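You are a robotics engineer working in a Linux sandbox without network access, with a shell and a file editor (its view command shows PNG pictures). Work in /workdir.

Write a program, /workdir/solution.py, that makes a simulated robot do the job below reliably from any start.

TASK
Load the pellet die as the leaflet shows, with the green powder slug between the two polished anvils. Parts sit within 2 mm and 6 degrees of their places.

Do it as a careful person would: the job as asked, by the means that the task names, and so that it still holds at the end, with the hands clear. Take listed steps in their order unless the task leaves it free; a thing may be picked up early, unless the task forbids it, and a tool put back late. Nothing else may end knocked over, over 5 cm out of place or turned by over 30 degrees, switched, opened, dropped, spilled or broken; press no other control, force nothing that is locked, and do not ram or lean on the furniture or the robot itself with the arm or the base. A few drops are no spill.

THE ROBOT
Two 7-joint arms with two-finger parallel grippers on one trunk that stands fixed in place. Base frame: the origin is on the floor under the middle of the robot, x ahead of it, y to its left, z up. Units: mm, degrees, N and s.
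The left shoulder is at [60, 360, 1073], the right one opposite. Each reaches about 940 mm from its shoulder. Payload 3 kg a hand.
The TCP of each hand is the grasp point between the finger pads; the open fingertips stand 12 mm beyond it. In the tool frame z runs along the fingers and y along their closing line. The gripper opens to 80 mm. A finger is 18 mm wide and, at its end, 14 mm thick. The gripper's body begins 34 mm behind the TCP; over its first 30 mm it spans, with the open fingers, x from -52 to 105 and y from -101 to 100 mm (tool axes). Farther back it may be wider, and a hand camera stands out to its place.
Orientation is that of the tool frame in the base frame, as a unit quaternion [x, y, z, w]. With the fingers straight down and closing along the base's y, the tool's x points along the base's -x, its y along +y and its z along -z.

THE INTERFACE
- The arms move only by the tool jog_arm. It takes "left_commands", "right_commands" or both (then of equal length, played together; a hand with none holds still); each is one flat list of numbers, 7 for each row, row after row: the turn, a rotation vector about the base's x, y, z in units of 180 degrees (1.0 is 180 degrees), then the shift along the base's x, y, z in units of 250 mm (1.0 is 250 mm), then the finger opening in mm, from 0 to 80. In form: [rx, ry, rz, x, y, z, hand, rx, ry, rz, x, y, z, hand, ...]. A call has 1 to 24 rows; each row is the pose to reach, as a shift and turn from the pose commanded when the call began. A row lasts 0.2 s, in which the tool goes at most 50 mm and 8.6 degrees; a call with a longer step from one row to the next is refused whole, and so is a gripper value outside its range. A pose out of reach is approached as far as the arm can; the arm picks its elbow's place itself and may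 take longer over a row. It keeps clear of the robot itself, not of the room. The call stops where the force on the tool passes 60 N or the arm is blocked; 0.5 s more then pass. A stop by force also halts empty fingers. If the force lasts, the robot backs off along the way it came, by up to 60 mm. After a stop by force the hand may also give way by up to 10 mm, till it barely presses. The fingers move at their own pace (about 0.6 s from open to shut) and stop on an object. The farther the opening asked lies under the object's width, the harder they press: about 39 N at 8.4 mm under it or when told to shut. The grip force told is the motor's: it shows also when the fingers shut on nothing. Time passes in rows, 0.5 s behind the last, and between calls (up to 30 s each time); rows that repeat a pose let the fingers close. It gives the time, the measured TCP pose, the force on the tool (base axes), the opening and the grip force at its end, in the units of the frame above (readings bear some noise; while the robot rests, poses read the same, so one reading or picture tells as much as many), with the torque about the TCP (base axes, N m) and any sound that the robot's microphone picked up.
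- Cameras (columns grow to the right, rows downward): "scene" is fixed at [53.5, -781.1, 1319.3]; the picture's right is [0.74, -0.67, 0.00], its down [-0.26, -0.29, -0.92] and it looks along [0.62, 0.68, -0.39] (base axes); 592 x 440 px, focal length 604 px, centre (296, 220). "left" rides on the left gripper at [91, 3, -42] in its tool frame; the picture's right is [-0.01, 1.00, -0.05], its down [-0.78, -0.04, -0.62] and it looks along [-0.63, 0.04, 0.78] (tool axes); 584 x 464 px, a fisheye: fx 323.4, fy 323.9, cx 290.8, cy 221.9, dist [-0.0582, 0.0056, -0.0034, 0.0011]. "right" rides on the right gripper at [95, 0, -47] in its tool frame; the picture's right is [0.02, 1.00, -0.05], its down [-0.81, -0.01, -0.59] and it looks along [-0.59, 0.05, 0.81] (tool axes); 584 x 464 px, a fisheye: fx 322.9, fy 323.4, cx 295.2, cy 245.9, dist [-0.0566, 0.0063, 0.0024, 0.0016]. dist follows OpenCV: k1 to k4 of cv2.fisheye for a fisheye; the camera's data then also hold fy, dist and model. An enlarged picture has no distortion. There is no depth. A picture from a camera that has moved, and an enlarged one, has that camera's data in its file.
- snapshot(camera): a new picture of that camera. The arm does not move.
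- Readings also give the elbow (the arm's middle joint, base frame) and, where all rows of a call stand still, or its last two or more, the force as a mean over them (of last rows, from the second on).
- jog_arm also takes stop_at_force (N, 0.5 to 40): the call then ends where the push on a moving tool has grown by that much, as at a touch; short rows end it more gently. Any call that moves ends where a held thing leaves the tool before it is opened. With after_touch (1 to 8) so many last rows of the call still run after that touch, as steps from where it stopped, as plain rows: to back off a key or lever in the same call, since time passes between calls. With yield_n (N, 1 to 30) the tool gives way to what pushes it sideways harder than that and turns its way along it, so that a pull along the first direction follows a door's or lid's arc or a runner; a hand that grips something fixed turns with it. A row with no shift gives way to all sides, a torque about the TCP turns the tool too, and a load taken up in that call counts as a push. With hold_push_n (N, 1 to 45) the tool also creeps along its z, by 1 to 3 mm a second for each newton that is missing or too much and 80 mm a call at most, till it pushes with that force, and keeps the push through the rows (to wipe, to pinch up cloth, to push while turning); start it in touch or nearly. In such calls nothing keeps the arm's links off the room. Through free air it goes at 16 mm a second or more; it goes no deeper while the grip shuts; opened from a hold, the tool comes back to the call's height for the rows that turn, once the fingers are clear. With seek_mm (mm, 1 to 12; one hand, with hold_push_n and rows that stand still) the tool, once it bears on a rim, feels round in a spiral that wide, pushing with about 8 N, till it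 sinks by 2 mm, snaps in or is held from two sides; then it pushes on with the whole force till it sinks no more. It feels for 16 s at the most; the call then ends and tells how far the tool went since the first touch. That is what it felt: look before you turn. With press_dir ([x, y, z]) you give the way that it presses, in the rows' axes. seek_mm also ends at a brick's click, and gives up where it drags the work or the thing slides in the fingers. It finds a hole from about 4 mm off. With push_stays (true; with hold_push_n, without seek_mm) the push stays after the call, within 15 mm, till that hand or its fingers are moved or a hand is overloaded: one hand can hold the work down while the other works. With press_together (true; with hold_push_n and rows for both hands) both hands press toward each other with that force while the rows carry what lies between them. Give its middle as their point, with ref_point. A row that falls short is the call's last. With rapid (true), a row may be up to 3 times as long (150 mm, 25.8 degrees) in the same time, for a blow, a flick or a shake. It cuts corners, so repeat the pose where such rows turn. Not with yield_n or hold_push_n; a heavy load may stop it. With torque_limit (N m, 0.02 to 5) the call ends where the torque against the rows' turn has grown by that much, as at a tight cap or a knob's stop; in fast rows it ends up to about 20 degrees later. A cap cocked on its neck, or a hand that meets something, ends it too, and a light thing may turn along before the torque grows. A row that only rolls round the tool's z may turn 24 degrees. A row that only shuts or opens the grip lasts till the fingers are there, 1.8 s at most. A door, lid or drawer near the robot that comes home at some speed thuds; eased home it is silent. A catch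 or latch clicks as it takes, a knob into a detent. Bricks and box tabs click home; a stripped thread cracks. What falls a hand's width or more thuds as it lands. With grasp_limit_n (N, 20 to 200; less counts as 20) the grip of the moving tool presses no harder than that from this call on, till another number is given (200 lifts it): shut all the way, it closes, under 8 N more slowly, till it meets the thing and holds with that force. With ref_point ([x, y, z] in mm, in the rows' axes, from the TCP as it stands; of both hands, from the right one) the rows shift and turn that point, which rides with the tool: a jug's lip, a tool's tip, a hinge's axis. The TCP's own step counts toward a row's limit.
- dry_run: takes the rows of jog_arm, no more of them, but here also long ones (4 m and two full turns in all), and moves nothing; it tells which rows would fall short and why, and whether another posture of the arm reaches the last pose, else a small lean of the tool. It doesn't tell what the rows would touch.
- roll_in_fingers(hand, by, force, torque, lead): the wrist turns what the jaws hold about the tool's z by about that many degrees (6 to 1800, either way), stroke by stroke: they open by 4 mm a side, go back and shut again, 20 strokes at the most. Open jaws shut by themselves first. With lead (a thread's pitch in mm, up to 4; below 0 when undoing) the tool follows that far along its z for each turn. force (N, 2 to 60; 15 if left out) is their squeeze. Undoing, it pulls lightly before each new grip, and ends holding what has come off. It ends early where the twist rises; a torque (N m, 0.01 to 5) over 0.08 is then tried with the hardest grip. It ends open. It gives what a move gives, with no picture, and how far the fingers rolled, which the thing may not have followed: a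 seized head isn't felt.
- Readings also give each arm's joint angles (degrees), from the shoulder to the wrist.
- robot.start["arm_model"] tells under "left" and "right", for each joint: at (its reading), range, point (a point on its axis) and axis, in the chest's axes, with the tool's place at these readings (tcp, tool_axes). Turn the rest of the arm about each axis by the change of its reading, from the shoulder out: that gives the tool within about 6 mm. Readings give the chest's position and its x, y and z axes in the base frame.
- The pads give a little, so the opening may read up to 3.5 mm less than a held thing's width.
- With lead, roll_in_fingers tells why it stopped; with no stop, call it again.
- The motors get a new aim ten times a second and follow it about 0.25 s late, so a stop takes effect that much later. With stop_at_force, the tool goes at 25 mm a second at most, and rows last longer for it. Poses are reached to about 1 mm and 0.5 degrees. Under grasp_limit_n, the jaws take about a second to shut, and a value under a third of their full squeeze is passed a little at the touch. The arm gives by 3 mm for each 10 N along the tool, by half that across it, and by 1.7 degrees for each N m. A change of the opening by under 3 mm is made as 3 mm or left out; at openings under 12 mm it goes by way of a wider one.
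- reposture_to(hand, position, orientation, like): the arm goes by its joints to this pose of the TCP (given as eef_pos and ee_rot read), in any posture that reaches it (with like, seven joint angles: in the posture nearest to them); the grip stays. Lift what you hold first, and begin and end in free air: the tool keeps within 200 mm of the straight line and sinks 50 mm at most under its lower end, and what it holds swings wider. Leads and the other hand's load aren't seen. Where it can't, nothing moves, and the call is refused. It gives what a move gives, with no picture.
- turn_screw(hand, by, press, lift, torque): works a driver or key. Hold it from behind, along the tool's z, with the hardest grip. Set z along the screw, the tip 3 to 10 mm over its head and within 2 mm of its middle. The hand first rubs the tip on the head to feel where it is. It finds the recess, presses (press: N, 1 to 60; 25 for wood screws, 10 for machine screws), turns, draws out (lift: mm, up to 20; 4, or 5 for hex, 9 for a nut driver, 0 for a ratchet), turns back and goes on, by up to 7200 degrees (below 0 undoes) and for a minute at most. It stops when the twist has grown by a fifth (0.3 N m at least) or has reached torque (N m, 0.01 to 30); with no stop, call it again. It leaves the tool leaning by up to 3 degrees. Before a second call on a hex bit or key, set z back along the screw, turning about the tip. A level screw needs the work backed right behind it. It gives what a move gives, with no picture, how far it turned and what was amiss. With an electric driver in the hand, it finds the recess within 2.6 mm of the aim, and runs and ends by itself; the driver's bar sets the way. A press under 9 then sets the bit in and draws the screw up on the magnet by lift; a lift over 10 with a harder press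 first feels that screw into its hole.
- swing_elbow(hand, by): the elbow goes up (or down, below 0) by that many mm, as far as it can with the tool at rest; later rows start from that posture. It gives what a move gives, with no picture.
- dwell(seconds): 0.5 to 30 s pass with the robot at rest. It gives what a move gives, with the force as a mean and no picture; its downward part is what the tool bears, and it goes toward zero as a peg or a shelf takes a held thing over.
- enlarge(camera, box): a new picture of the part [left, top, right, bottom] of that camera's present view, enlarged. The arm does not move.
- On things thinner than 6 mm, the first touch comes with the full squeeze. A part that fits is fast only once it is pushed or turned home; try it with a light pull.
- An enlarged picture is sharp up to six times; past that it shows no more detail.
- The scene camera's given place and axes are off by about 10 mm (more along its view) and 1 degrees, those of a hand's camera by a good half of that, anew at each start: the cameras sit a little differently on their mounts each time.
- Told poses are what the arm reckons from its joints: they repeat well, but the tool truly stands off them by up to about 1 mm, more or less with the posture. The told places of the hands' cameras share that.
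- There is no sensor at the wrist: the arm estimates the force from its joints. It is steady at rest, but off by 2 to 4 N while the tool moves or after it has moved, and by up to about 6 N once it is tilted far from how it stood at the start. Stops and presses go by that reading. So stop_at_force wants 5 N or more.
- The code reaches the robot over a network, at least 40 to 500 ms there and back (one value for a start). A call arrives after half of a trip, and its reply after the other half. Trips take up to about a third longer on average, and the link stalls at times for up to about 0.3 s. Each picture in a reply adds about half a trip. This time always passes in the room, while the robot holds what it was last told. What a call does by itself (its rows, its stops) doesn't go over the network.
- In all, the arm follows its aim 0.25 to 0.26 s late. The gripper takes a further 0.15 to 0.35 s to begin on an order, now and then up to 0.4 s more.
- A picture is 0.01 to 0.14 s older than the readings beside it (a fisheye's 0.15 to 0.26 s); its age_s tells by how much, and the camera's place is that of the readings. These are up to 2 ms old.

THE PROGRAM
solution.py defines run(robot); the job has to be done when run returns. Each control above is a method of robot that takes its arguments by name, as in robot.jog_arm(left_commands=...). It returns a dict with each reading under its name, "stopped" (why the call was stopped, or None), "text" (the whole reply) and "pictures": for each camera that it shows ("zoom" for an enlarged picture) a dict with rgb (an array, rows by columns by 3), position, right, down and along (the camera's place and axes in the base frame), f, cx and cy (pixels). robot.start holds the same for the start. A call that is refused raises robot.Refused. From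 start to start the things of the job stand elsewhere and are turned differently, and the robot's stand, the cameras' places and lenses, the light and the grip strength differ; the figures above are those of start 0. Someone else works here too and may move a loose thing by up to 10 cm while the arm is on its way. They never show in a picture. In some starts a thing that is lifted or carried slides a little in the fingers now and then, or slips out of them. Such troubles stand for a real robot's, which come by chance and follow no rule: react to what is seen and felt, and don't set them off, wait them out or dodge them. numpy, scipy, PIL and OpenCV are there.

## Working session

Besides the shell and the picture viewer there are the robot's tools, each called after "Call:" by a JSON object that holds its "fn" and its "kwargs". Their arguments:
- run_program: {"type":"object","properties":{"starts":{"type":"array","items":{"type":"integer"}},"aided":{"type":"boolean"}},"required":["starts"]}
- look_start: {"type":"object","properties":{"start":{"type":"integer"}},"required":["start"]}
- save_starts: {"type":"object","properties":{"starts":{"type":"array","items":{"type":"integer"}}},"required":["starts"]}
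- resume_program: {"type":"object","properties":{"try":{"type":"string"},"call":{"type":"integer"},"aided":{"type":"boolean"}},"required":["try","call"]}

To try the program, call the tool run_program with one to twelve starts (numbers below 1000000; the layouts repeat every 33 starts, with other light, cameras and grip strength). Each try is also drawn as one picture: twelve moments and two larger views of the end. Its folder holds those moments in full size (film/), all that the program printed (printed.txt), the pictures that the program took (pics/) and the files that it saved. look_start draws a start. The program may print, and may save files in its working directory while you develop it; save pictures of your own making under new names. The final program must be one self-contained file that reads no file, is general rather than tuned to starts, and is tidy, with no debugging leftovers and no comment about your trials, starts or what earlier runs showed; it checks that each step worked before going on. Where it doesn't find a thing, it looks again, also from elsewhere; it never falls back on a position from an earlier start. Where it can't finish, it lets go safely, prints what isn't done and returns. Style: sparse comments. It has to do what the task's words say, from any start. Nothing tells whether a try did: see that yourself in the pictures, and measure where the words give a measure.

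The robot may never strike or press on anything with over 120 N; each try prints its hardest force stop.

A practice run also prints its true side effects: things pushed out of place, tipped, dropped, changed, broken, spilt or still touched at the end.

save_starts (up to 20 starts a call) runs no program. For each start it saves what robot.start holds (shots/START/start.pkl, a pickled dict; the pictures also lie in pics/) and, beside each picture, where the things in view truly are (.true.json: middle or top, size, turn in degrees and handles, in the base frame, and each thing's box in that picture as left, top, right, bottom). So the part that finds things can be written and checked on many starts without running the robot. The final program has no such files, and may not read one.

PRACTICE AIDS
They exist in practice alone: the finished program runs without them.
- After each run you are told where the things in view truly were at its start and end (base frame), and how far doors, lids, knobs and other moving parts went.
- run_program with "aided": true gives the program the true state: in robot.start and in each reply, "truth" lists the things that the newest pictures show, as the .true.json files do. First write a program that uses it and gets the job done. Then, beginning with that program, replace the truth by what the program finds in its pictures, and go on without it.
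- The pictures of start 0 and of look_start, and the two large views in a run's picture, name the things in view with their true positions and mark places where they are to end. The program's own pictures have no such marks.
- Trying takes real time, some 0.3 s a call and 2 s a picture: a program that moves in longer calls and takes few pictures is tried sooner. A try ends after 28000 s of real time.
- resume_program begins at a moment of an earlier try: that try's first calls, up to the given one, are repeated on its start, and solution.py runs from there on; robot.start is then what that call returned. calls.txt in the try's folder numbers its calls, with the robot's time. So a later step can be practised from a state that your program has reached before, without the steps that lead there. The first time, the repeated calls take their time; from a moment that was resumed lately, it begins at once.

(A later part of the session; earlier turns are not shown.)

```bash
cd /workdir; cat dev/src/e_job.py; cat dev/src/shim.py; cat dev/build.py; cat dev/sum.py
```

```text
Plan = namedtuple('Plan', 'cost arm part grip pick_yaw place_yaw spot')
DETOUR_COST = 5


def shortfall(margin, wanted):
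    """A cost that grows as a margin shrinks and is endless once it is used up."""
    return np.where(margin > 0, np.clip(1 - margin / wanted, 0, 1) ** 2, np.inf)


def cheapest(plans):
    return min(plans, key=lambda plan: plan.cost, default=Plan(np.inf, *[None] * 6))


class Job:
    def __init__(self, robot):
        self.robot, self.bench = robot, Bench()
        self.arms = [Arm(robot, side) for side in ('left', 'right')]
        self.arm = None
        self.load = self.held_by = self.offset = self.source = None

    # Moving about

    def free(self, waypoints, obstacles):
        poses = path(waypoints, 12)
        if (self.arm.spare_reach(poses) < 2).any():
            return -99
        gap = self.arm.clearance(poses, self.arm.opening, obstacles).min()
        if self.load:
            name, k = self.load.name, self.bench.scale
            apart = obstacles[:, :3] - (poses[:, :3] + orientation(poses) @ self.offset)[:, None]
            beside = np.linalg.norm(apart[..., :2], axis=-1) - RADIUS[name] * k
            level = abs(apart[..., 2] - HEIGHT[name] * k / 2) - HEIGHT[name] * k / 2 - 4 * (name in RINGS)
            gap = min(gap, (np.maximum(beside, level) - obstacles[:, 3]).min(initial=99))
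        return gap

    def route(self, start, goal):
        """The lowest simple way to the goal that keeps clear of everything."""
        obstacles, best = self.bench.obstacles(*[self.load] * bool(self.load)), (-9, None)
        wanted = min(7, *(self.free([pose], obstacles) - .5 for pose in (start, goal)))
        inward = unit((self.arm.shoulder - goal[:3]) * [1, 1, 0])
        middle = start[:3] if self.bench.board is None else self.bench.board
        vias = [goal[:3] + unit((start - goal)[:3] * [1, 1, 0]) * min(75, np.linalg.norm((start - goal)[:2])),
                goal[:3], start[:3], (start + goal)[:3] / 2, middle, middle + 120 * inward, self.arm.rest[:3]]
        heights = self.bench.level + np.array([0, 70, 105, 140, 190, 330])
        for via, floor, ceiling, turn in itertools.product(vias, heights, heights[[5, 4, 2]], range(3)):
            first = max(start[2], floor)
            second = max(goal[2], min(first, ceiling))
            waypoints = [start, np.r_[start[:2], first, start[3:]],
                         np.r_[via[:2], first, (goal if turn == 0 else start)[3:]],
                         np.r_[via[:2], second, (start if turn == 1 else goal)[3:]],
                         np.r_[goal[:2], second, goal[3:]], goal]
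            gap = self.free(waypoints, obstacles)
            if gap > best[0]:
                best = gap, waypoints
            if gap >= max(wanted, 0):
                break
        #D say('route', start, goal, 'gap', best[0], wanted, via, first, second, turn)
        if best[0] < -1:
            raise Setback('there is no free way for the hand')
        return best[1]

    def travel(self, goal, waypoints=None):
        for _ in range(4):
            why = self.arm.follow(path(waypoints or self.route(self.arm.pose, goal), 30 if self.load else 45))
            if not why:
                return self.arm.settle(goal)
            if not self.load or 'left the tool' not in why:
                break
            self.check_load()
            waypoints = None
        raise Setback('the hand was stopped on its way')

    def use(self, arm):
        if arm is not self.arm:
            self.arm, = (other for other in self.arms if other is not arm)
            self.travel(self.arm.rest)
            self.arm = arm
        for turn in (-40, 40, -80, 0):
            if not arm.calibrated:
                arm.calibrate()
            if arm.calibrated:
                return
            self.travel(arm.rest + [100, 0, 0, turn, 0, 0])
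        raise Setback('the hand camera could not be calibrated')

    # Looking

    def stand_over(self, spot, height, turn, plumb=False):
        """Brings the camera across the board from the spot, or plumb over it, as well as the arm can."""
        arm, bench = self.arm, self.bench
        inward = unit((arm.shoulder - spot[:3]) * [1, 1, 0])
        pulls, yaws = (a.ravel() for a in np.meshgrid(np.arange(0, 330, 20), bearing(-inward) + arm.twists[::2]))
        positions = spot[:3] + pulls[:, None] * inward + (-80 if plumb else 35) * heading(yaws)
        poses = np.c_[positions[:, :2], 0 * yaws + bench.level + height, yaws, np.zeros((len(yaws), 2))]
        if self.load:
            poses[:, 4] = arm.pose[4]
        askew = abs(wrapped(yaws - bearing(bench.board_axes[:, 1]) - turn, 180))
        cost = askew / 25 + abs(wrapped(yaws - bearing(inward))) / 120 + abs(yaws - arm.pose[3]) / 500
        cost += pulls / (8 if plumb else 50) + shortfall(arm.spare_reach(poses) - 5, 10)
        cost += 3 * shortfall(arm.clearance(poses, arm.opening, bench.obstacles()) - 5, 15)
        self.travel(poses[cost.argmin()])

    def look_at(self, spot, height=215, turn=0):
        self.stand_over(spot, height, turn)
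        return self.arm.top_view()

    def look_over_board(self, turn=0):
        along = self.bench.board_axes[:, 0]
        along = along * np.sign((self.arm.pose[:3] - self.bench.board) @ along + 1e-6)
        return [self.look_at(self.bench.board + way * along, turn=turn) for way in (70, -70)]

    def beside_die(self):
        bench = self.bench
        along = bench.board_axes[:, 0]
        return bench.die[:3] + 80 * along * np.sign((bench.board - bench.die[:3]) @ along)

    def explore(self, turn):
        """Finds the board, the foot, the parts' scale and the leaflet."""
        bench = self.bench
        self.use(self.arms[0])
        arm = self.arm
        for x, y in ((560, 150), (400, 0), (600, -50), (560, 330)):
            self.travel(np.array([x, y, BENCH_GUESS + 350, 180., 0, 0]))
            if bench.find_board([arm.top_view()]):
                break
        else:
            raise Setback('the parts board was not found')
        overview = [self.look_at(bench.board, 320, turn)]
        bench.find_board(overview)
        views = self.look_over_board(turn)
        bench.find_level(views)
        if not (bench.find_board(overview) and bench.find_foot(views + overview)):
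            raise Setback('the die foot was not found')
        zooms = []
        for spot, height in ((self.beside_die(), 215), ((bench.board + bench.die[:3]) / 2, 130), (bench.board, 215)):
            views.append(self.look_at(spot, height, turn))
            zooms.append(arm.zoom(bench.die[:3] + 20 * UP, 55))
            if not len(bench.leaflet):
                bench.find_leaflet(views[-1:])
        foot = bench.shape('foot')
        die, _ = foot.fit(views, bench.die, rise=5, stretch=.03)
        die, share = foot.fit(zooms, die, rise=5, stretch=.03, reaches=(5, 4, 3, 2, 2))
        #D say('foot', die, share, foot.scale, err('foot', die, foot.scale), 'level', bench.level, k_truth())
        if share < .4:
            bench.die = None
            raise Setback('the die foot was not seen clearly')
        bench.die, bench.scale, bench.level = die, foot.scale, die[2]
        bench.find_board(overview)
        bench.find_leaflet(views[2:] + overview)

    def survey(self, name, turn):
        """Looks where everything stands now, and farther afield if a part of this name is missing."""
        bench = self.bench
        needed = sum(step.name == name for step in STEPS[len(bench.layers) - 1:])
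        self.arm.opening = 80
        views = self.look_over_board(turn)
        bench.find_board(views, known_size=True)
        across = bench.board_axes[:, 1]
        for spot in (None, self.beside_die(), bench.board + 90 * across, bench.board - 90 * across):
            if spot is not None:
                views.append(self.look_at(spot, turn=turn))
            if bench.find_die(views):
                bench.find_parts(views)
                if sum(part.name == name for part in bench.parts) == needed:
                    return
        raise Setback(f'the {name} or the die was not found')

    def inspect(self, part):
        """Measures a loose part from close by."""
        shape, k = self.bench.shape(part.name), self.bench.scale
        size = np.hypot(RADIUS[part.name], HEIGHT[part.name] / 2) * k
        view = self.arm.zoom(part.pose[:3] + HEIGHT[part.name] * k / 2 * UP, size + 16)
        if part.name in RINGS:
            pose, share = shape.locate_ring(view, part.pose, 16, 10)
        else:
            pose, share = shape.locate(view, part.pose, 8)
        #D say('inspect', part.name, pose, 'share', share, 'moved', pose[:3] - part.pose[:3], err(part.name, pose, k)); mark(view, shape, pose)
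        if share < .55:
            self.bench.doubts.append(part.pose[:2])
            self.bench.parts.remove(part)
            raise Setback(f'the {part.name} is not where it was seen')
        part.pose = pose

    def footing(self, name, pose):
        """The point of a part that is aimed: its underside, or for a ring where that would be if level."""
        return pose[:3] + (attitude(pose) @ UP - UP) * HEIGHT[name] * self.bench.scale / 2 * (name in RINGS)

    def check_load(self, view=None):
        """Measures where the carried part sits in the fingers, hides it in the view and returns its tilt."""
        arm, name, k = self.arm, self.load.name, self.bench.scale
        shape, pose = self.bench.shape(name), upright(arm.from_tool(self.offset))
        if view is None:
            view = arm.zoom(pose[:3] + HEIGHT[name] * k / 2 * UP, np.hypot(RADIUS[name], HEIGHT[name] / 2) * k + 14)
        held = arm.squeeze > 4 and arm.width > self.held_by.width - 3.5
        if name in RINGS:
            found, share = shape.locate_ring(view, pose, 8, 10)
            if not self.held_by.aside:
                held = share > .6 and np.linalg.norm(self.footing(name, found) - pose[:3]) < 4.5
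        else:
            slides = grid((4, 0, 8), 2 * view.pixel_size(pose)) @ orientation(arm.pose * [0, 0, 0, 1, 0, 0]).T - 5 * UP
            found, share = shape.fit([view], pose, 1, .5)
            if share < .7:
                other = shape.fit([view], shape.search([view], pose, slides, 1.5)[0], 1, 1)
                found, share = max((found, share), other, key=lambda fit: fit[1])
        #D say('load', name, 'share', share, held, 'moved', found - pose, arm.width, arm.squeeze, err(name, found, k)); mark(view, shape, found)
        if not held:
            self.bench.parts.remove(self.load)
            self.load = None
            raise Setback(f'the {name} slipped out of the fingers')
        if share > .55:
            hand = arm.measured()
            self.offset = (self.footing(name, found) - hand[:3]) @ orientation(hand)
            pose = found
        rims = [circle(RADIUS[name] * k + .5, z * k, 24) for z in (0, HEIGHT[name])]
        view.hide(np.concatenate(rims) @ attitude(pose).T + pose[:3])
        return tilt(pose)

    # Planning

    def grips(self, step):
        """The large ring is taken by its wall, so that it stays round; all else across its width."""
        k = self.bench.scale
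        if step.name == 'large ring':
            aside = (RADIUS[step.name] - RING_WALL / 2 - .5) * k
            return [Grip(lean, step.tips * k, RING_WALL * k, side * aside) for lean in LEANS for side in (-1, 1)]
        return [Grip(lean, step.tips * k, 2 * RADIUS[step.name] * k, 0) for lean in LEANS]

    def headroom(self, step):
        return (HEIGHT[step.name] - step.tips) * self.bench.scale + 22

    def options(self, arm, step, grip, part, place):
        """For each yaw, the cost of working on the part at this place, or at the die if there is none."""
        bench, k = self.bench, self.bench.scale
        if place is None:
            place, rises, obstacles = bench.die, np.linspace(step.release, step.hover, 3) * k, bench.obstacles(part, 'die')
        else:
            rises, obstacles = np.array([0, self.headroom(step)]), bench.obstacles(part)
        yaws = bearing(place[:3] - arm.shoulder) + arm.twists
        poses = grip.pose(place, yaws) + rises[:, None, None] * RISE
        cost = 2 * shortfall(arm.spare_reach(poses).min(0) - 6, 25)
        if np.isfinite(cost).any():
            obstacles = obstacles[np.linalg.norm(obstacles[:, :2] - place[:2], axis=1) < 300]
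            gaps = arm.clearance(poses.reshape(-1, 6), grip.width + 10, obstacles)
            cost += 6 * shortfall(gaps.reshape(len(rises), -1).min(0), 10)
            target = place[:3] + (rises[0] + HEIGHT[step.name] * k / 2) * UP
            sight = unit(arm.camera(poses[-1])[0] - target)
            ahead = np.maximum((obstacles[:, :3] - target) @ sight.T, 0)
            aside = np.linalg.norm(obstacles[:, None, :3] - target - ahead[..., None] * sight, axis=-1)
            cost += 3 * shortfall(aside.min(0, initial=99) + .1, RADIUS[step.name] + 3)
        return yaws, cost

    def plans(self, step, part, source, spot=None):
        """Ways of carrying a part from the source to the die, or to a spot on the board."""
        for arm, grip in itertools.product(self.arms, self.grips(step)):
            pick_yaws, pick = self.options(arm, step, grip, part, source)
            slope = heading(pick_yaws - 90) @ downhill(source)
            if grip.aside and tilt(source) > 8:
                pick += 3 * shortfall(-np.sign(grip.aside) * slope - .8, .2)
            elif not grip.aside:
                pick += tilt(source) * slope ** 2
            if not np.isfinite(pick).any():
                continue
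            pick += abs(pick_yaws - arm.pose[3]) / 600
            place_yaws, place = self.options(arm, step, grip, part, spot)
            cost = pick[:, None] + place + abs(pick_yaws[:, None] - place_yaws) / 250 + .7 * (arm is not self.arm)
            cost += (grip.lean / (10 if grip.lean < 0 else 14)) ** 2 * (3 if step.name in RINGS else 1)
            i, j = np.unravel_index(cost.argmin(), cost.shape)
            yield Plan(cost[i, j], arm, part, grip, pick_yaws[i], place_yaws[j], spot)

    def plan(self, step):
        """The best way to the die; if that is poor, to a free spot from which there is a better one."""
        parts = [part for part in self.bench.parts if part.name == step.name]
        best = cheapest(plan for part in parts if tilt(part.pose) < 8 for plan in self.plans(step, part, part.pose))
        if best.cost > DETOUR_COST:
            for part, spot in itertools.product(parts, self.bench.free_spots(step.name)):
                first = cheapest(self.plans(step, part, part.pose, spot))
                total = DETOUR_COST + first.cost + cheapest(self.plans(step, part, spot)).cost
                best = cheapest([best, first._replace(cost=total)])
        if not np.isfinite(best.cost):
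            raise Setback(f'the {step.name} is out of reach')
        #D say('PLAN', step.name, best.cost, best.arm.side, best.part.pose, 'lean', best.grip.lean, 'yaws', best.pick_yaw, best.place_yaw, best.grip.aside, best.spot)
< truncated lines 282-316 >
...ween the fingers')
        self.take(part, grip, hold)
        arm.move(hold + 18 * RISE, 5, rest=1)
        self.check_load()

    def lift_lightly(self, step, plan):
        """No finger fits into the small ring and a squeeze flattens it, so it is held by a mere touch.

        The jaws move in whole millimetres; the rest is tuned by trying other diameters of the ring.
        """
        arm, part, grip = self.arm, plan.part, plan.grip
        opening = .975 * grip.width
        for attempt in range(40):
            hold = grip.pose(part.pose, plan.pick_yaw + wrapped(attempt * 9.9, 26))
            if self.free([hold], self.bench.obstacles(part)) < 0:
                continue
            if arm.pose[2] > hold[2] + 15:
                self.descend(hold)
            arm.move(hold, rest=1)
            arm.grip(opening)
            #D say('  touch', attempt, hold[3] - plan.pick_yaw, arm.opening, arm.width, arm.squeeze)
            if .3 < arm.squeeze < 2:
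                self.take(part, grip, hold)
                arm.move(hold + 8 * RISE, 1)
                #D say('  in air', arm.width, arm.squeeze)
                if arm.squeeze < 1.4:
                    return self.check_load()
                self.load = None
                arm.move(hold + RISE, 2, stop_at_force=8)
            else:
                opening += -.3 if arm.squeeze < 1 else .3 * (arm.squeeze < 20)
            arm.grip(grip.width + 8)
        raise Setback(f'the {part.name} could not be lifted')

    def rocking(self, grip, part, yaw, side):
        """Hand poses that tilt a ring about the rim of its pedestal and slide it down that slope."""
        hold = grip.pose(upright(self.footing(part.name, part.pose)), yaw)
        pivot = part.pose[:3] + side * .38 * grip.width * orientation(hold)[:, 1]
        poses = hold + side * np.r_[1:14, [13] * 4][:, None] * [0, 0, 0, 0, 0, 1]
        slides = np.r_[[0] * 13, 3, 6, 9, 12][:, None] * [0, side, 0]
        arms = (hold[:3] - pivot) @ orientation(hold) + slides
        poses[:, :3] = pivot + (orientation(poses) @ arms[..., None])[..., 0]
        return poses

    def tip_ring(self, step, part):
        """Tips the large ring on its post, so that one side of its wall stands free."""
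        bench, choices = self.bench, []
        grip = Grip(0, 1, 2 * RADIUS[part.name] * bench.scale, 0)
        inward = unit(bench.board - part.pose[:3]) + tilt(part.pose) / 12 * downhill(part.pose)
        for arm, side in itertools.product(self.arms, (-1, 1)):
            yaws, cost = self.options(arm, step, grip, part, part.pose)
            ends = np.array([self.rocking(grip, part, yaw, side)[-1] for yaw in yaws])
            cost += 6 * shortfall(arm.clearance(ends, grip.width + 8, bench.obstacles(part)), 10)
            cost += shortfall(arm.spare_reach(ends), 25) - 3 * side * heading(yaws - 90) @ inward
            choices.append((cost.min() + .7 * (arm is not self.arm), arm, yaws[cost.argmin()], side))
        cost, arm, yaw, side = min(choices, key=lambda choice: choice[0])
        #D say('TIP', cost, arm.side, yaw, side)
        if not np.isfinite(cost):
            raise Setback(f'the {part.name} is out of reach')
        self.use(arm)
        hold = self.approach(step, part, grip, yaw)
        self.descend(hold)
        arm.grip(grip.width - 5)
        arm.follow(self.rocking(grip, part, yaw, side))
        #D say('tipped', arm.width, arm.squeeze, arm.readings[arm.side + '_ft_force'])
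        arm.grip(grip.width + 8)
        arm.move(arm.pose + 16 * RISE, 5)
        part.pose = upright(part.pose[:3] + 12 * side * heading(yaw - 90))
        arm.settle(grip.pose(part.pose, yaw) + 35 * RISE)
        self.inspect(part)

    def aim(self, position, yaw):
        """The hand's pose that brings the load's underside to the position."""
        pose = np.array([0, 0, 0, yaw, self.held_by.lean, 0.])
        pose[:3] = position[:3] - orientation(pose) @ self.offset
        return pose

    def let_go(self):
        self.arm.grip(self.held_by.width + 9)
        self.load = None

    def set_down(self, spot, yaw):
        arm, part = self.arm, self.load
        self.travel(self.aim(spot[:3] + 24 * UP, yaw))
        self.check_load()
        rest = self.held_by.pose(upright(spot), yaw) if self.held_by.aside else self.aim(spot, yaw)
        arm.move(rest, 2, rest=1, stop_at_force=8)
        part.pose = upright(spot)
        self.let_go()
        arm.move(rest + 45 * RISE, 10)

    def see_die(self, view, *covers):
        bench = self.bench
        shape = Shape([*covers, *bench.layers], bench.scale, len(covers))
        die, share = shape.locate(view, bench.die, 7)
        #D say('die', die[:3], 'share', share, 'moved', die[:3] - bench.die[:3], err('foot', die, bench.scale)); mark(view, shape, die)
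        if share > .4:
            bench.die = die
        return share > .4

    def insert(self, step, plan):
        arm, bench, k, yaw = self.arm, self.bench, self.bench.scale, plan.place_yaw

        def over_die(height):
            return self.aim(bench.die[:3] + height * k * UP, yaw)
        for _ in range(5):
            self.travel(over_die(step.hover))
            before = bench.die
            top = step.hover + HEIGHT[step.name]
            view = arm.zoom(bench.die[:3] + (.4 * (step.entry - 15) + .6 * step.hover) * k * UP, (top - step.entry) / 2 + 34)
            self.check_load(view)
            if not self.see_die(view):
                views = [arm.top_view(), self.look_at(self.beside_die(), 190)]
                if not bench.find_die(views):
                    raise Setback('the die was not found')
            if np.linalg.norm((bench.die - before)[:2]) > 4:
                yaws, cost = self.options(arm, step, plan.grip, self.load, None)
                if not np.isfinite(cost).any():
                    raise Setback('the die has been moved out of reach')
                yaw = yaws[(cost + abs(yaws - yaw) / 100).argmin()]
                continue
            arm.settle(over_die(step.entry + (8 if step.name in RINGS else 4)))
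            goal = over_die(step.release)
            why = arm.move(goal, 2.5 if step.name == 'small ring' else 1.5, rest=1, stop_at_force=10)
            #D say('lowered', why, arm.measured() - goal, arm.readings[arm.side + '_ft_force'], arm.width, arm.squeeze)
            if arm.measured()[2] - goal[2] < 2 or step.name == 'small ring':
                bench.parts.remove(self.load)
                self.let_go()
                arm.settle(np.r_[goal[:2], over_die(step.hover)[2], goal[3:]], 8)
                return
            arm.move(over_die(step.hover), 5)
        raise Setback(f'the {step.name} would not go in')

    def seated(self, step):
        """Whether the part is seen in its seat, from where the hand is or else from above."""
        bench, k, layer = self.bench, self.bench.scale, (step.name, step.seat)
        shape = Shape([*bench.layers, layer], k, len(bench.layers))
        top = max(step.seat + HEIGHT[step.name], step.entry)
        for turn in (None, 0, 70)[step.name == 'slug':]:
            if turn is not None:
                self.stand_over(bench.die, top + 80, turn, plumb=True)
            view = self.arm.zoom(bench.die[:3] + (step.seat + 5) * k * UP, 52)
            if not self.see_die(view, layer):
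                continue
            pose, share = shape.locate(view, bench.die, 1, .3)
            colour = bench.colour_share(step.name, [view], bench.die[None, :3] + step.seat * k * UP)[0]
            #D say('seated', step.name, 'share', share, 'colour', colour, pose - bench.die, err(step.name, pose + np.r_[step.seat * k * UP, 0, 0], k)); mark(view, shape, pose)
            if share > .4 and np.linalg.norm((pose - bench.die)[:3]) < 1.6:
                return True
        return False

    def recover(self):
        """Puts back what is in the hand and gets the open hand clear."""
        arm = self.arm
        if self.load:
            try:
                self.set_down(self.load.pose, self.source[3])
            except Setback:
                if self.load:
                    arm.move(np.r_[arm.pose[:2], self.bench.level + 14, arm.pose[3:]], 3, stop_at_force=8)
                    self.let_go()
        if arm.squeeze > 2:
            arm.grip(arm.width + 10)
        if arm.pose[2] < self.bench.level + 100:
            arm.move(arm.pose + 40 * RISE, 10)

    def load_next(self, turn):
        """Moves the next part, to the die or a stage toward it."""
        step = STEPS[len(self.bench.layers) - 1]
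        if self.bench.die is None:
            self.explore(turn)
        self.survey(step.name, turn)
        for part in self.bench.parts:
            if part.name == 'large ring' and self.bench.on_post(part.pose) and tilt(part.pose) < 12:
                self.tip_ring(step, part)
                if tilt(part.pose) < 12:
                    return
        plan = self.plan(step)
        self.use(plan.arm)
        self.pick(step, plan)
        if plan.spot is not None:
            return self.set_down(plan.spot, plan.place_yaw)
        self.insert(step, plan)
        if not self.seated(step):
            raise Setback(f'the {step.name} is not in its seat')
        self.bench.layers.append((step.name, step.seat))

    def run(self):
        layers = self.bench.layers
        for done, step in enumerate(STEPS):
            for turn in (0, 0, 0, 25, -25, 0, 45, -45) * 2:
                try:
                    self.load_next(turn)
                except (Setback, self.robot.Refused) as trouble:
                    print(f'Trying again: {trouble}.')
                    #D say('SETBACK', trouble)
                    self.recover()
                if len(layers) > done + 1:
                    break
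            else:
                print('Not done:', ', '.join(step.name for step in STEPS[done:]))
                break
        else:
            print('The die is loaded.')
        try:
            self.travel(self.arm.rest)
        except Setback as trouble:
            print(f'The hand may not be clear: {trouble}.')


def run(robot):
    #D return debug_run(robot)
    Job(robot).run()


import pickle as _pk, time as _tm, traceback as _tb
np.set_printoptions(precision=1, suppress=True, linewidth=200)
_S = dict(f=None, job=None, truth=[], views=[], n=0, seen={})
_NM = {'foot': 'die foot', 'barrel': 'die barrel', 'anvil': 'polished anvil', 'slug': 'green powder slug', 'plunger': 'long plunger', 'large ring': 'large seal ring', 'small ring': 'small seal ring'}
def _fmt(x):
    if isinstance(x, (float, np.floating)): return '%.3f' % x if abs(x) < 2 else '%.2f' % x if abs(x) < 100 else '%.1f' % x
    if isinstance(x, (list, tuple)): return '[' + ' '.join(map(_fmt, x)) + ']'
    if isinstance(x, np.ndarray): return '[' + ' '.join('%.1f' % v for v in x.ravel()) + ']'
    return str(x)[:70]
def say(*x):
    j = _S['job']; t = max(a.readings['time_s'] for a in j.arms) if j else 0
    print('%.0f #%d' % (t, len(_S['views']) - 1), *map(_fmt, x), file=_S['f'], flush=True)
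def record(arm, view):
    _S['truth'] = arm.readings.get('truth', [])
    for t in _S['truth']: _S['seen'][t['name']] = t
    view.rec = dict(jpg=cv2.imencode('.png', view.rgb)[1], clear=cv2.imencode('.png', view.clear)[1], eye=view.eye, axes=view.axes, focal=view.focal, centre=view.centre, truth=_S['truth'], pose=arm.measured(), side=arm.side, marks=[], n=len(_S['job'].bench.layers), k=_S['job'].bench.scale, fits=[])
    _S['views'].append(view.rec)
def mark(view, shape, pose):
    if hasattr(view, 'rec'):
        p = shape.outline(view, pose, 2)[0]; view.rec['marks'].append(view.project(p @ attitude(pose).T + pose[:3])); view.rec['fits'].append((shape.layers, shape.first, pose))
def err(name, pose, k):
    T = [t for t in _S['truth'] if t['name'] == _NM[name]] or [t for v in _S['views'][-3:] for t in v['truth'] if t['name'] == _NM[name]]
    if not T: return ''
    c = pose[:3] + attitude(pose) @ UP * HEIGHT[name] * k / 2
    def cen(t): return np.array(t['centre']) + (8.6 * k * heading(t['yaw'] - 90) if name == 'foot' else 0)
    t = min(T, key=lambda t: np.linalg.norm(cen(t) - c)); return 'ERR' + _fmt(c - cen(t)) + (' tilt %d' % t['tilt'] if t['tilt'] else '') + (' yaw %d' % t['yaw'] if name in RINGS else '')
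def _t(n): t = _S['seen'].get(n); return t and [t['centre'], t['yaw'], t['size'][:2], t['tilt']]
def board_truth(): return _t('die parts board')
def leaflet_truth(): return _t('die leaflet')
def k_truth(): t = _S['seen'].get('die foot'); return t and t['size'][0] / 80
def debug_run(robot):
    _S['f'] = open('out.txt', 'w')
    try:
        _S['job'] = Job(robot); (globals().get('experiment') or Job.run)(_S['job'])
    except Exception:
        _tb.print_exc(file=_S['f']); _S['f'].flush(); print(_tb.format_exc()[-400:])
    finally:
        say('cpu', _tm.process_time()); _pk.dump(_S['views'], open('views.pkl', 'wb'))
import sys,re,glob
src=''.join(open(f).read() for f in sorted(glob.glob('/workdir/dev/src/?_*.py')))
dbg=re.sub(r'(?m)^(\s*)#D ',r'\1',src)+open('/workdir/dev/src/shim.py').read()
open('/workdir/dev/lib.py','w').write(dbg)
if sys.argv[1:2]==['final']: out=re.sub(r'(?m)^ *#D .*\n','',src)
else: out=dbg+''.join(open(f).read() for f in sys.argv[1:])
compile(out,'solution.py','exec'); open('/workdir/solution.py','w').write(out); print(out.count('\n'),'lines')
import sys,glob,re,numpy as np
for d in sorted(glob.glob('/workdir/runs/*_start*')):
    n=int(d.split('/')[-1][:3])
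    if not int(sys.argv[1])<=n<=int(sys.argv[2] if len(sys.argv)>2 else 999): continue
    try: L=open(d+'/out.txt').read().splitlines()
    except OSError: L=[]
    pr=open(d+'/printed.txt').read().strip().splitlines()
    print('==',d.split('/')[-1],L[-1] if L else '', '|', pr[-1][:70] if pr else '')
    o=''
    for l in L:
        w=l.split()
        if len(w)<3: continue
        if w[2]=='PLAN':
            m=re.search(r'PLAN (.*?) ([\d.inf]+) (l|r).* lean (\S+) .* (\S+)$',l); o+=' %s/%s%s/%.0f%s'%(m[1][:2],m[3],m[4],float(m[2]),'' if m[5]=='None' else '>')
        elif w[2]=='touch': o+='.' if float(w[-1])<15 else ':'
        elif w[2]=='in': o+='^'
        elif w[2]=='PRY': o+='P'
        elif w[2].isupper() and w[2] not in('STOP',): o+=' [%s %s %s]'%(w[1],w[2][:5],' '.join(w[3:])[:45])
        elif w[2]=='STOP' and 'held thing' not in l: o+=' [%s STOP %s]'%(w[1],l.split('): ')[-1][:30])
        elif w[2]=='route':
            g=float(l.split('gap ')[1].split()[0])
            if g<2: o+=' [%s gap %.1f]'%(w[1],g)
        elif w[2] in('inspect','load','die','seated','foot'):
            m=re.search(r'ERR\[(.*?)\]',l); sh=re.search(r'share (\S+)',l); e=np.array(m[1].split(),float) if m else np.zeros(3)
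            if (abs(e).max()>1.9 or (sh and float(sh[1])<.55)) and not (w[2]=='load' and 'ring' in l and (float(sh[1])<.35 or 'False' in l) and e[2]>4): o+=' {%s %s %s %s}'%(w[1],w[2],sh[1][:4] if sh else '',m[1] if m else '')
        elif w[0]=='Traceback': o+=' CRASH '+L[-2]
    print('  ',o[:900])
```

```bash
cd /workdir; sed -n 278,320p dev/src/e_job.py; python3 dev/build.py
```

```text
                best = cheapest([best, first._replace(cost=total)])
        if not np.isfinite(best.cost):
            raise Setback(f'the {step.name} is out of reach')
        #D say('PLAN', step.name, best.cost, best.arm.side, best.part.pose, 'lean', best.grip.lean, 'yaws', best.pick_yaw, best.place_yaw, best.grip.aside, best.spot)
        return best

    # Handling

    def descend(self, pose):
        self.arm.settle(np.r_[pose[:2], self.arm.pose[2] - 12, pose[3:]])
        if self.arm.move(pose, 4, rest=1, stop_at_force=9) and self.arm.pose[2] - pose[2] > 1.5:
            raise Setback('the hand met something on its way down')

    def approach(self, step, part, grip, yaw):
        """Hovers over a part, measures it and returns the pose in which to hold it."""
        seen_at = part.pose
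        self.arm.opening = round(grip.width + 10)
        self.travel(grip.pose(part.pose, yaw) + self.headroom(step) * RISE)
        self.inspect(part)
        if np.linalg.norm((part.pose - seen_at)[:2]) > 5 or tilt(part.pose - seen_at) > 8:
            raise Setback(f'the {part.name} lies otherwise than it seemed')
        return grip.pose(part.pose, yaw)

    def take(self, part, grip, hold):
        self.load, self.held_by, self.source = part, grip, hold
        hand = self.arm.measured()
        self.offset = (self.footing(part.name, part.pose) - hand[:3]) @ orientation(hand)
        self.offset[1] = -grip.aside

    def pick(self, step, plan):
        arm, part, grip = self.arm, plan.part, plan.grip
        hold = self.approach(step, part, grip, plan.pick_yaw)
        if part.name == 'small ring':
            return self.lift_lightly(step, plan)
        self.descend(hold)
        arm.grip(0 if grip.aside else grip.width - (5 if part.name == 'slug' else 7))
        #D say('gripped', arm.width, arm.squeeze, grip.width)
        if arm.squeeze < 6 or not -3.5 < arm.width - grip.width < 3:
            raise Setback(f'the {part.name} is not between the fingers')
        self.take(part, grip, hold)
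        arm.move(hold + 18 * RISE, 5, rest=1)
        self.check_load()

1374 lines
```

Call:
{"fn": "run_program", "kwargs": {"starts": [6,21,12,0], "aided": true}}

```text
start 6: the program ran to its end; ended at 342 s after 236 calls; force stops 0; side effects: none; picture: runs/029_start6/film.png
truly, at the start (base frame, mm): die foot middle [759.0, -92.0, 876.0], turned 175.0 degrees; large seal ring middle [722.0, 232.0, 879.0], turned 155.0 degrees; polished anvil middle [709.0, 66.0, 877.0], turned 81.0 degrees; die barrel middle [801.0, 196.0, 895.0], turned 91.0 degrees; green powder slug middle [684.0, 27.0, 875.0], turned 64.0 degrees; polished anvil middle [777.0, 97.0, 877.0], turned 56.0 degrees; long plunger middle [784.0, 31.0, 896.0], turned -155.0 degrees; small seal ring middle [715.0, 155.0, 879.0], turned -28.0 degrees; die leaflet middle [756.0, -387.0, 992.0], turned -98.0 degrees; die parts board middle [754.0, 123.0, 870.0], turned -96.0 degrees; chalk suspension tube middle [929.0, -255.0, 911.0], turned -96.0 degrees; chalk suspension tube middle [921.0, -330.0, 911.0], turned -96.0 degrees
truly, at the end (base frame, mm): die foot middle [759.0, -92.0, 876.0], turned 175.0 degrees; large seal ring middle [760.0, -83.0, 883.0], turned -121.0 degrees; die barrel middle [760.0, -83.0, 912.0], turned 86.0 degrees; green powder slug middle [761.0, -83.0, 911.0], turned 62.0 degrees; polished anvil middle [778.0, 96.0, 877.0], turned 56.0 degrees; long plunger middle [784.0, 31.0, 896.0], turned -155.0 degrees; small seal ring middle [715.0, 155.0, 879.0], turned -28.0 degrees
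truly, parts that move: hot plate stirrer heat dial turns from 0 (shut) to 240 (open) degrees: 134.8 at the start, 134.8 to 134.8 on the way, 134.8 at the end; balance tare button slides from 0 (shut) to 3 (open) mm: -0 at the start, -0 to -0 on the way, -0 at the end; hot plate stirrer power switch turns from -7 (shut) to 7 (open) degrees: -7 at the start, -7 to -7 on the way, -7 at the end; hot plate stirrer speed dial turns from 0 (shut) to 240 (open) degrees: 122.9 at the start, 122.9 to 122.9 on the way, 122.9 at the end; balance power switch turns from -7 (shut) to 7 (open) degrees: -7 at the start, -7 to -7 on the way, -7 at the end; main bench first top drawer slides from 0 (shut) to 370 (open) mm: 0 at the start, 0 to 0 on the way, 0 at the end; main bench first upper drawer slides from 0 (shut) to 370 (open) mm: 34.6 at the start, 34.6 to 34.6 on the way, 34.6 at the end
Trying again: the hand did not get to its place.
Trying again: the hand did not get to its place.
Trying again: the hand did not get to its place.
Trying again: the hand did not get to its place.
Trying again: the hand did not get to its place.
Trying again: the hand did not get to its place.
Trying again: the hand did not get to its place.
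Trying again: the hand did not get to its place.
Trying again: the hand did not get to its place.
Trying again: the hand did not get to its place.
Trying again: the hand did not get to its place.
Trying again: the hand did not get to its place.
Trying again: the hand did not get to its place.
Trying again: the hand did not get to its place.
Trying again: the hand did not get to its place.
Trying again: the hand did not get to its place.
Not done: anvil, plunger, small ring

start 21: the program ran to its end; ended at 616 s after 377 calls; force stops 0; side effects: none; picture: runs/029_start21/film.png
truly, at the start (base frame, mm): die foot middle [666.0, -117.0, 869.0], turned -45.0 degrees; large seal ring middle [632.0, 222.0, 872.0], turned 8.0 degrees; polished anvil middle [707.0, 88.0, 871.0], turned -43.0 degrees; die barrel middle [719.0, 200.0, 888.0], turned 18.0 degrees; green powder slug middle [644.0, 81.0, 868.0], turned -41.0 degrees; polished anvil middle [618.0, 12.0, 871.0], turned -91.0 degrees; long plunger middle [713.0, 29.0, 889.0], turned -8.0 degrees; small seal ring middle [634.0, 143.0, 873.0], turned 18.0 degrees; die leaflet middle [705.0, -422.0, 985.0], turned -90.0 degrees; die parts board middle [669.0, 114.0, 863.0], turned -90.0 degrees; balance power switch middle [865.0, 254.0, 903.0], turned to -7.0 degrees (shut -7.0, open 7.0); balance tare button middle [852.0, 111.0, 904.0], slid to -0.0 (shut 0.0, open 3.0); chalk suspension tube middle [879.0, -254.0, 906.0], turned -90.0 degrees; chalk suspension tube middle [880.0, -332.0, 906.0], turned -90.0 degrees; glass rod middle [810.0, -64.0, 856.0], turned -90.0 degrees; yellow tube rack middle [880.0, -351.0, 876.0], turned -90.0 degrees
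truly, at the end (base frame, mm): die foot middle [667.0, -117.0, 869.0], turned -45.0 degrees; large seal ring middle [660.0, -124.0, 876.0], turned -24.0 degrees; die barrel middle [660.0, -124.0, 904.0], turned 9.0 degrees; long plunger middle [660.0, -124.0, 953.0], turned -5.0 degrees; small seal ring middle [660.0, -124.0, 933.0], turned 8.0 degrees; die leaflet middle [705.0, -422.0, 985.0], turned -90.0 degrees
truly, parts that move: balance power switch turns from -7 (shut) to 7 (open) degrees: -7 at the start, -7 to -7 on the way, -7 at the end; balance tare button slides from 0 (shut) to 3 (open) mm: -0 at the start, -0 to -0 on the way, -0 at the end; hot plate stirrer heat dial turns from 0 (shut) to 240 (open) degrees: 46.8 at the start, 46.8 to 46.8 on the way, 46.8 at the end; balance pan slides from -1 (shut) to 6 (open) mm: 0 at the start, 0 to 0 on the way, 0 at the end; hot plate stirrer power switch turns from -7 (shut) to 7 (open) degrees: -7 at the start, -7 to -7 on the way, -7 at the end; hot plate stirrer speed dial turns from 0 (shut) to 240 (open) degrees: 28 at the start, 28 to 28 on the way, 28 at the end; main bench first top drawer slides from 0 (shut) to 370 (open) mm: 0 at the start, 0 to 0 on the way, 0 at the end
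Trying again: the anvil would not go in.
Trying again: the anvil would not go in.
The die is loaded.

start 12: the program ran to its end; ended at 547 s after 311 calls; force stops 0; side effects: none; picture: runs/029_start12/film.png
truly, at the start (base frame, mm): die foot middle [739.0, -79.0, 864.0], turned -25.0 degrees; large seal ring middle [661.0, 260.0, 869.0], turned 172.0 degrees; polished anvil middle [729.0, 126.0, 866.0], turned 92.0 degrees; die barrel middle [744.0, 262.0, 882.0], turned -13.0 degrees; green powder slug middle [672.0, 119.0, 865.0], turned -49.0 degrees; polished anvil middle [677.0, 9.0, 866.0], turned -115.0 degrees; long plunger middle [776.0, 27.0, 883.0], turned 151.0 degrees; small seal ring middle [672.0, 178.0, 869.0], turned -169.0 degrees; die leaflet middle [756.0, -361.0, 982.0], turned -88.0 degrees; die parts board middle [712.0, 152.0, 860.0], turned -83.0 degrees; balance power switch middle [898.0, 289.0, 900.0], turned to -7.0 degrees (shut -7.0, open 7.0); chalk suspension tube middle [924.0, -274.0, 900.0], turned -85.0 degrees; chalk suspension tube middle [918.0, -201.0, 900.0], turned -85.0 degrees; settled oxide tube middle [931.0, -348.0, 900.0], turned -85.0 degrees; wax tube middle [935.0, -384.0, 900.0], turned -85.0 degrees; balance tare button middle [913.0, 148.0, 901.0], slid to -0.0 (shut 0.0, open 3.0)
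truly, at the end (base frame, mm): die foot middle [739.0, -78.0, 864.0], turned -25.0 degrees; large seal ring middle [736.0, -86.0, 871.0], turned 87.0 degrees; die barrel middle [735.0, -86.0, 897.0], turned -46.0 degrees; long plunger middle [735.0, -86.0, 941.0], turned 134.0 degrees; small seal ring middle [735.0, -86.0, 922.0], turned -165.0 degrees
truly, parts that move: balance power switch turns from -7 (shut) to 7 (open) degrees: -7 at the start, -7 to -7 on the way, -7 at the end; balance tare button slides from 0 (shut) to 3 (open) mm: -0 at the start, -0 to -0 on the way, -0 at the end; hot plate stirrer heat dial turns from 0 (shut) to 240 (open) degrees: 180.1 at the start, 180.1 to 180.1 on the way, 180.1 at the end; hot plate stirrer power switch turns from -7 (shut) to 7 (open) degrees: -7 at the start, -7 to -7 on the way, -7 at the end; hot plate stirrer speed dial turns from 0 (shut) to 240 (open) degrees: 70.2 at the start, 70.2 to 70.2 on the way, 70.2 at the end; balance pan slides from -1 (shut) to 6 (open) mm: 0 at the start, 0 to 0 on the way, 0 at the end; main bench first top drawer slides from 0 (shut) to 370 (open) mm: 0 at the start, 0 to 0 on the way, 0 at the end
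The die is loaded.

start 0: the program ran to its end; ended at 447 s after 310 calls; force stops 0; side effects: die seal is still touched; picture: runs/029_start0/film.png
truly, at the start (base frame, mm): die foot middle [674.0, -72.0, 864.0], turned -161.0 degrees; large seal ring middle [661.0, 263.0, 869.0], turned -4.0 degrees; polished anvil middle [629.0, 105.0, 866.0], turned -113.0 degrees; die barrel middle [762.0, 256.0, 881.0], turned 99.0 degrees; green powder slug middle [667.0, 59.0, 864.0], turned -169.0 degrees; polished anvil middle [728.0, 99.0, 866.0], turned -60.0 degrees; long plunger middle [716.0, 31.0, 882.0], turned -51.0 degrees; small seal ring middle [658.0, 180.0, 869.0], turned -7.0 degrees; die leaflet middle [686.0, -392.0, 982.0], turned -90.0 degrees; die parts board middle [700.0, 147.0, 860.0], turned -92.0 degrees; balance power switch middle [907.0, 251.0, 895.0], turned to -7.0 degrees (shut -7.0, open 7.0); balance tare button middle [909.0, 122.0, 896.0], slid to -0.0 (shut 0.0, open 3.0); chalk suspension tube middle [875.0, -228.0, 902.0], turned -90.0 degrees; chalk suspension tube middle [876.0, -305.0, 902.0], turned -90.0 degrees; hot plate stirrer speed dial middle [896.0, -123.0, 902.0], turned to 101.3 degrees (shut 0.0, open 240.0)
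truly, at the end (base frame, mm): die foot middle [674.0, -72.0, 864.0], turned -161.0 degrees; large seal ring middle [359.0, 347.0, 1184.0], turned -27.0 degrees; polished anvil middle [626.0, 109.0, 866.0], turned -113.0 degrees; die barrel middle [759.0, 259.0, 881.0], turned 98.0 degrees; green powder slug middle [664.0, 62.0, 864.0], turned -169.0 degrees; polished anvil middle [725.0, 102.0, 866.0], turned -60.0 degrees; long plunger middle [712.0, 34.0, 882.0], turned -52.0 degrees; small seal ring middle [655.0, 184.0, 869.0], turned -5.0 degrees; die leaflet middle [686.0, -392.0, 982.0], turned -90.0 degrees
truly, parts that move: balance power switch turns from -7 (shut) to 7 (open) degrees: -7 at the start, -7 to -7 on the way, -7 at the end; balance tare button slides from 0 (shut) to 3 (open) mm: -0 at the start, -0 to -0 on the way, -0 at the end; hot plate stirrer speed dial turns from 0 (shut) to 240 (open) degrees: 101.3 at the start, 101.3 to 101.3 on the way, 101.3 at the end; hot plate stirrer heat dial turns from 0 (shut) to 240 (open) degrees: 200.2 at the start, 200.2 to 200.2 on the way, 200.2 at the end; hot plate stirrer power switch turns from -7 (shut) to 7 (open) degrees: -7 at the start, -7 to -7 on the way, -7 at the end; balance pan slides from -1 (shut) to 6 (open) mm: -0 at the start, -0 to -0 on the way, -0 at the end; main bench first top drawer slides from 0 (shut) to 370 (open) mm: 0 at the start, 0 to 0 on the way, 0 at the end
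Trying again: the large ring or the die was not found.
Trying again: the large ring or the die was not found.
Trying again: the large ring or the die was not found.
Trying again: the large ring or the die was not found.
Trying again: the large ring or the die was not found.
Trying again: the large ring or the die was not found.
Trying again: the large ring or the die was not found.
Trying again: the large ring or the die was not found.
Trying again: the large ring or the die was not found.
Trying again: the large ring or the die was not found.
Trying again: the large ring or the die was not found.
Trying again: the large ring or the die was not found.
Not done: large ring, anvil, barrel, slug, anvil, plunger, small ring
```

```bash
cd /workdir; python3 dev/sum.py 29; grep -v -E "weigh|find|route|leaflet" runs/029_start0/out.txt | head -50 | cut -c1-220
```

```text
== 029_start0 447 #88 cpu 94.63 | Not done: large ring, anvil, barrel, slug, anvil, plunger, small ring
    [#11 TIP -2.96 left 205.7 -1] [#15 TIP -3.25 left 205.9 -1] [#19 TIP -3.36 left 206.0 -1] [#23 TIP -3.48 left 206.0 -1] la/l0/5> [#28 STOP the force on the tool changed ] [#33 SETBA the large ring or the die was not found] [#38 SETBA the large ring or the die was not found] [#43 SETBA the large ring or the die was not found] [#48 SETBA the large ring or the die was not found] [#53 SETBA the large ring or the die was not found] [#58 SETBA the large ring or the die was not found] [#63 SETBA the large ring or the die was not found] [#68 SETBA the large ring or the die was not found] [#73 SETBA the large ring or the die was not found] [#78 SETBA the large ring or the die was not found] [#83 SETBA the large ring or the die was not found] [#88 SETBA the large ring or the die was not found]
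== 029_start12 547 #66 cpu 26.52 | The die is loaded.
    [#11 TIP -2.90 left 213.8 -1] [#15 TIP -3.95 left 213.8 -1] [#19 TIP -4.15 left 213.7 -1] la/l0/7> [#24 STOP the force on the tool changed ] la/r0/2 an/r-8/1 ba/l-8/2 sl/l-8/1 an/l-8/1 pl/l-8/1 sm/l-8/3......:..^
== 029_start21 616 #83 cpu 27.19 | The die is loaded.
    [#11 TIP -1.812 left 145.7 -1] [#15 TIP -0.900 left 145.7 -1] la/l0/8> la/l0/1 an/l0/0 [#35 SETBA the anvil would not go in] an/l0/0 [#45 SETBA the anvil would not go in] an/l0/0 ba/l0/0 sl/l0/0 an/l-8/3 pl/l0/0 sm/l0/0....^
== 029_start6 342 #45 cpu 19.68 | Not done: anvil, plunger, small ring
    [#11 TIP -1.719 left 140.2 -1] la/l0/9> [#16 STOP the force on the tool changed ] la/r0/3 an/r0/0 ba/l18/3 sl/r0/1 an/l18/3 [#44 SETBA the hand did not get to its place] [#45 SETBA the hand did not get to its place] [#45 SETBA the hand did not get to its place] [#45 SETBA the hand did not get to its place] [#45 SETBA the hand did not get to its place] [#45 SETBA the hand did not get to its place] [#45 SETBA the hand did not get to its place] [#45 SETBA the hand did not get to its place] [#45 SETBA the hand did not get to its place] [#45 SETBA the hand did not get to its place] [#45 SETBA the hand did not get to its place] [#45 SETBA the hand did not get to its place] [#45 SETBA the hand did not get to its place] [#45 SETBA the hand did not get to its place] [#45 SETBA the hand did not get to its place] [#45 SETBA the hand did not get to its place]
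8 #-1 mount left [-2.1 3.3 -16.1 0.3 -0.2 -0.2] 0.924
11 #0 board [696.8 145.5 860.0] 87.50 [312.9 163.2] 0.951 [[700.0 147.0 860.0] -92.00 [314.0 162.0] 0]
14 #1 board [698.1 146.0 860.0] 88.00 [312.8 161.4] 0.940 [[700.0 147.0 860.0] -92.00 [314.0 162.0] 0]
21 #3 board [698.1 146.0 860.0] 88.00 [312.8 161.4] 0.940 [[700.0 147.0 860.0] -92.00 [314.0 162.0] 0]
35 #9 foot [670.3 -63.6 849.5 -0.0 0.0] 0.893 0.950 ERR[-1.0 0.7 0.2] level 850 0.950
35 #9 board [698.3 145.9 859.5] 88.00 [312.6 161.8] 0.941 [[700.0 147.0 860.0] -92.00 [314.0 162.0] 0]
43 #11 board [697.7 146.3 859.5] 88.00 [311.2 160.7] 0.941 [[700.0 147.0 860.0] -92.00 [314.0 162.0] 0]
43 #11 TIP -2.96 left 205.7 -1
48 #12 inspect large ring [660.9 263.1 866.6 -0.1 0.0] share 0.796 moved [0.2 0.4 -0.8] ERR[-0.1 0.1 0.0] yaw -4
55 #12 STOP stopped in row 8 (left hand): the held thing left the tool; the comman [662.2 261.1 882.1 205.7 -0.0 -7.9] aim [667.5 249.5 880.5 205.7 0.0 -13.0] [2.60 -3.80 1.200] 41.30 1.100
55 #12 tipped 41.30 1.100 [2.60 -3.80 1.200]
60 #13 inspect large ring [659.6 264.7 866.8 1.0 0.5] share 0.776 moved [-6.6 12.4 0.1] ERR[-0.4 -0.3 0.1] tilt 1 yaw -2
67 #15 board [696.2 147.6 859.5] 88.00 [310.2 160.7] 0.940 [[699.0 148.0 860.0] -92.00 [314.0 162.0] 0]
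67 #15 TIP -3.25 left 205.9 -1
71 #15 settle miss [-0.8 0.3 0.0 -0.2 0.0 0.1]
72 #15 settle miss [0.8 0.2 0.2 -0.2 0.0 0.1]
73 #15 settle miss [-0.9 0.2 0.0 -0.2 0.0 0.1]
73 #16 inspect large ring [659.7 264.6 866.8 1.1 0.5] share 0.796 moved [0.1 -0.1 0.1] ERR[-0.3 -0.4 0.2] tilt 1 yaw -2
80 #16 STOP stopped in row 8 (left hand): the held thing left the tool; the comman [661.4 262.6 882.8 205.8 -0.0 -7.4] aim [666.3 251.1 880.7 205.9 0.0 -13.0] [0.100 -0.200 -0.700] 41.00 0.300
80 #16 tipped 41.00 0.300 [0.100 -0.200 -0.700]
85 #17 inspect large ring [659.0 266.1 867.0 1.3 0.9] share 0.755 moved [-5.9 12.2 0.1] ERR[0.0 0.0 0.3] tilt 2 yaw -2
92 #19 board [695.4 148.6 859.5] 87.50 [310.1 161.2] 0.938 [[698.0 150.0 860.0] -92.00 [314.0 162.0] 0]
92 #19 TIP -3.36 left 206.0 -1
96 #20 inspect large ring [659.0 266.0 866.9 1.3 0.8] share 0.787 moved [0.0 -0.1 -0.1] ERR[0.1 -0.1 0.2] tilt 2 yaw -2
104 #20 STOP stopped in row 9 (left hand): the held thing left the tool; the comman [660.2 263.8 882.3 206.0 -0.0 -8.2] aim [665.7 252.4 880.7 206.0 0.0 -13.0] [0.700 -1.700 0.300] 41.00 0.900
104 #20 tipped 41.00 0.900 [0.700 -1.700 0.300]
108 #21 inspect large ring [658.3 267.6 867.2 1.7 1.3] share 0.756 moved [-6.0 12.4 0.3] ERR[-0.6 -0.5 0.5] tilt 2 yaw -2
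112 #21 settle miss [-0.3 0.2 0.7 -0.2 -0.0 -0.1]
116 #23 board [694.5 150.0 859.5] 87.50 [310.5 161.7] 0.953 [[697.0 151.0 860.0] -92.00 [314.0 162.0] 0]
116 #23 TIP -3.48 left 206.0 -1
120 #24 inspect large ring [658.1 267.4 866.9 1.7 1.3] share 0.797 moved [0.8 0.9 -0.2] ERR[-0.8 -0.6 0.3] tilt 2 yaw -2
129 #24 tipped 44.50 15.00 [-2.30 2.80 3.40]
134 #24 settle miss [0.6 0.3 -0.7 -0.1 -0.1 -0.2]
135 #25 inspect large ring [664.4 256.2 866.8 19.2 10.7] share 0.917 moved [1.0 -0.5 -0.1] ERR[-0.2 -0.6 -0.0] tilt 22 yaw -1
135 #25 PLAN large ring 5.01 left [664.4 256.2 866.8 19.2 10.7] lean 0 yaws 205.1 206.0 19.11 [715.0 161.1 859.5 0.0 0.0]
141 #25 settle miss [0.0 -0.3 0.7 -0.1 -0.1 -0.3]
142 #26 inspect large ring [664.1 256.1 866.6 19.2 10.7] share 0.908 moved [-0.2 -0.0 -0.2] ERR[-0.4 -0.6 -0.2] tilt 22 yaw -1
143 #26 settle miss [-0.2 0.2 -1.2 -0.1 -0.2 -0.2]
148 #26 gripped 6.70 38.90 6.41
149 #27 load large ring share 0.928 True moved [-1.0 2.4 0.2 18.5 9.9] 6.70 38.50 ERR[0.1 -0.1 0.3] tilt 21 yaw -2
153 #28 load large ring share 0.874 True moved [-0.5 0.7 0.2 18.3 10.0] 6.70 38.70 ERR[-0.1 -0.3 0.3] tilt 21 yaw -1
157 #28 STOP stopped in row 13 (left hand): the force on the tool changed by as muc [706.8 178.2 886.0 205.8 -0.1 0.4] aim [706.7 178.3 873.0 206.0 0.0 0.0] [0.700 -0.900 2.50] 6.70 39.40
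169 #30 board [694.4 150.9 859.5] 87.50 [310.6 161.2] 0.944 [[697.0 151.0 860.0] -92.00 [314.0 162.0] 0]
181 #33 SETBACK the large ring or the die was not found
191 #34 settle miss [-0.5 -0.7 0.2 0.3 -0.0 -0.3]
192 #35 board [694.1 150.1 859.5] 87.50 [310.2 161.0] 0.952 [[697.0 151.0 860.0] -92.00 [314.0 162.0] 0]
195 #35 settle miss [0.2 0.7 0.5 0.4 0.1 -0.3]
205 #38 SETBACK the large ring or the die was not found
216 #40 board [695.0 148.0 859.5] 87.50 [311.5 161.7] 0.949 [[697.0 151.0 860.0] -92.00 [314.0 162.0] 0]
228 #43 SETBACK the large ring or the die was not found
```

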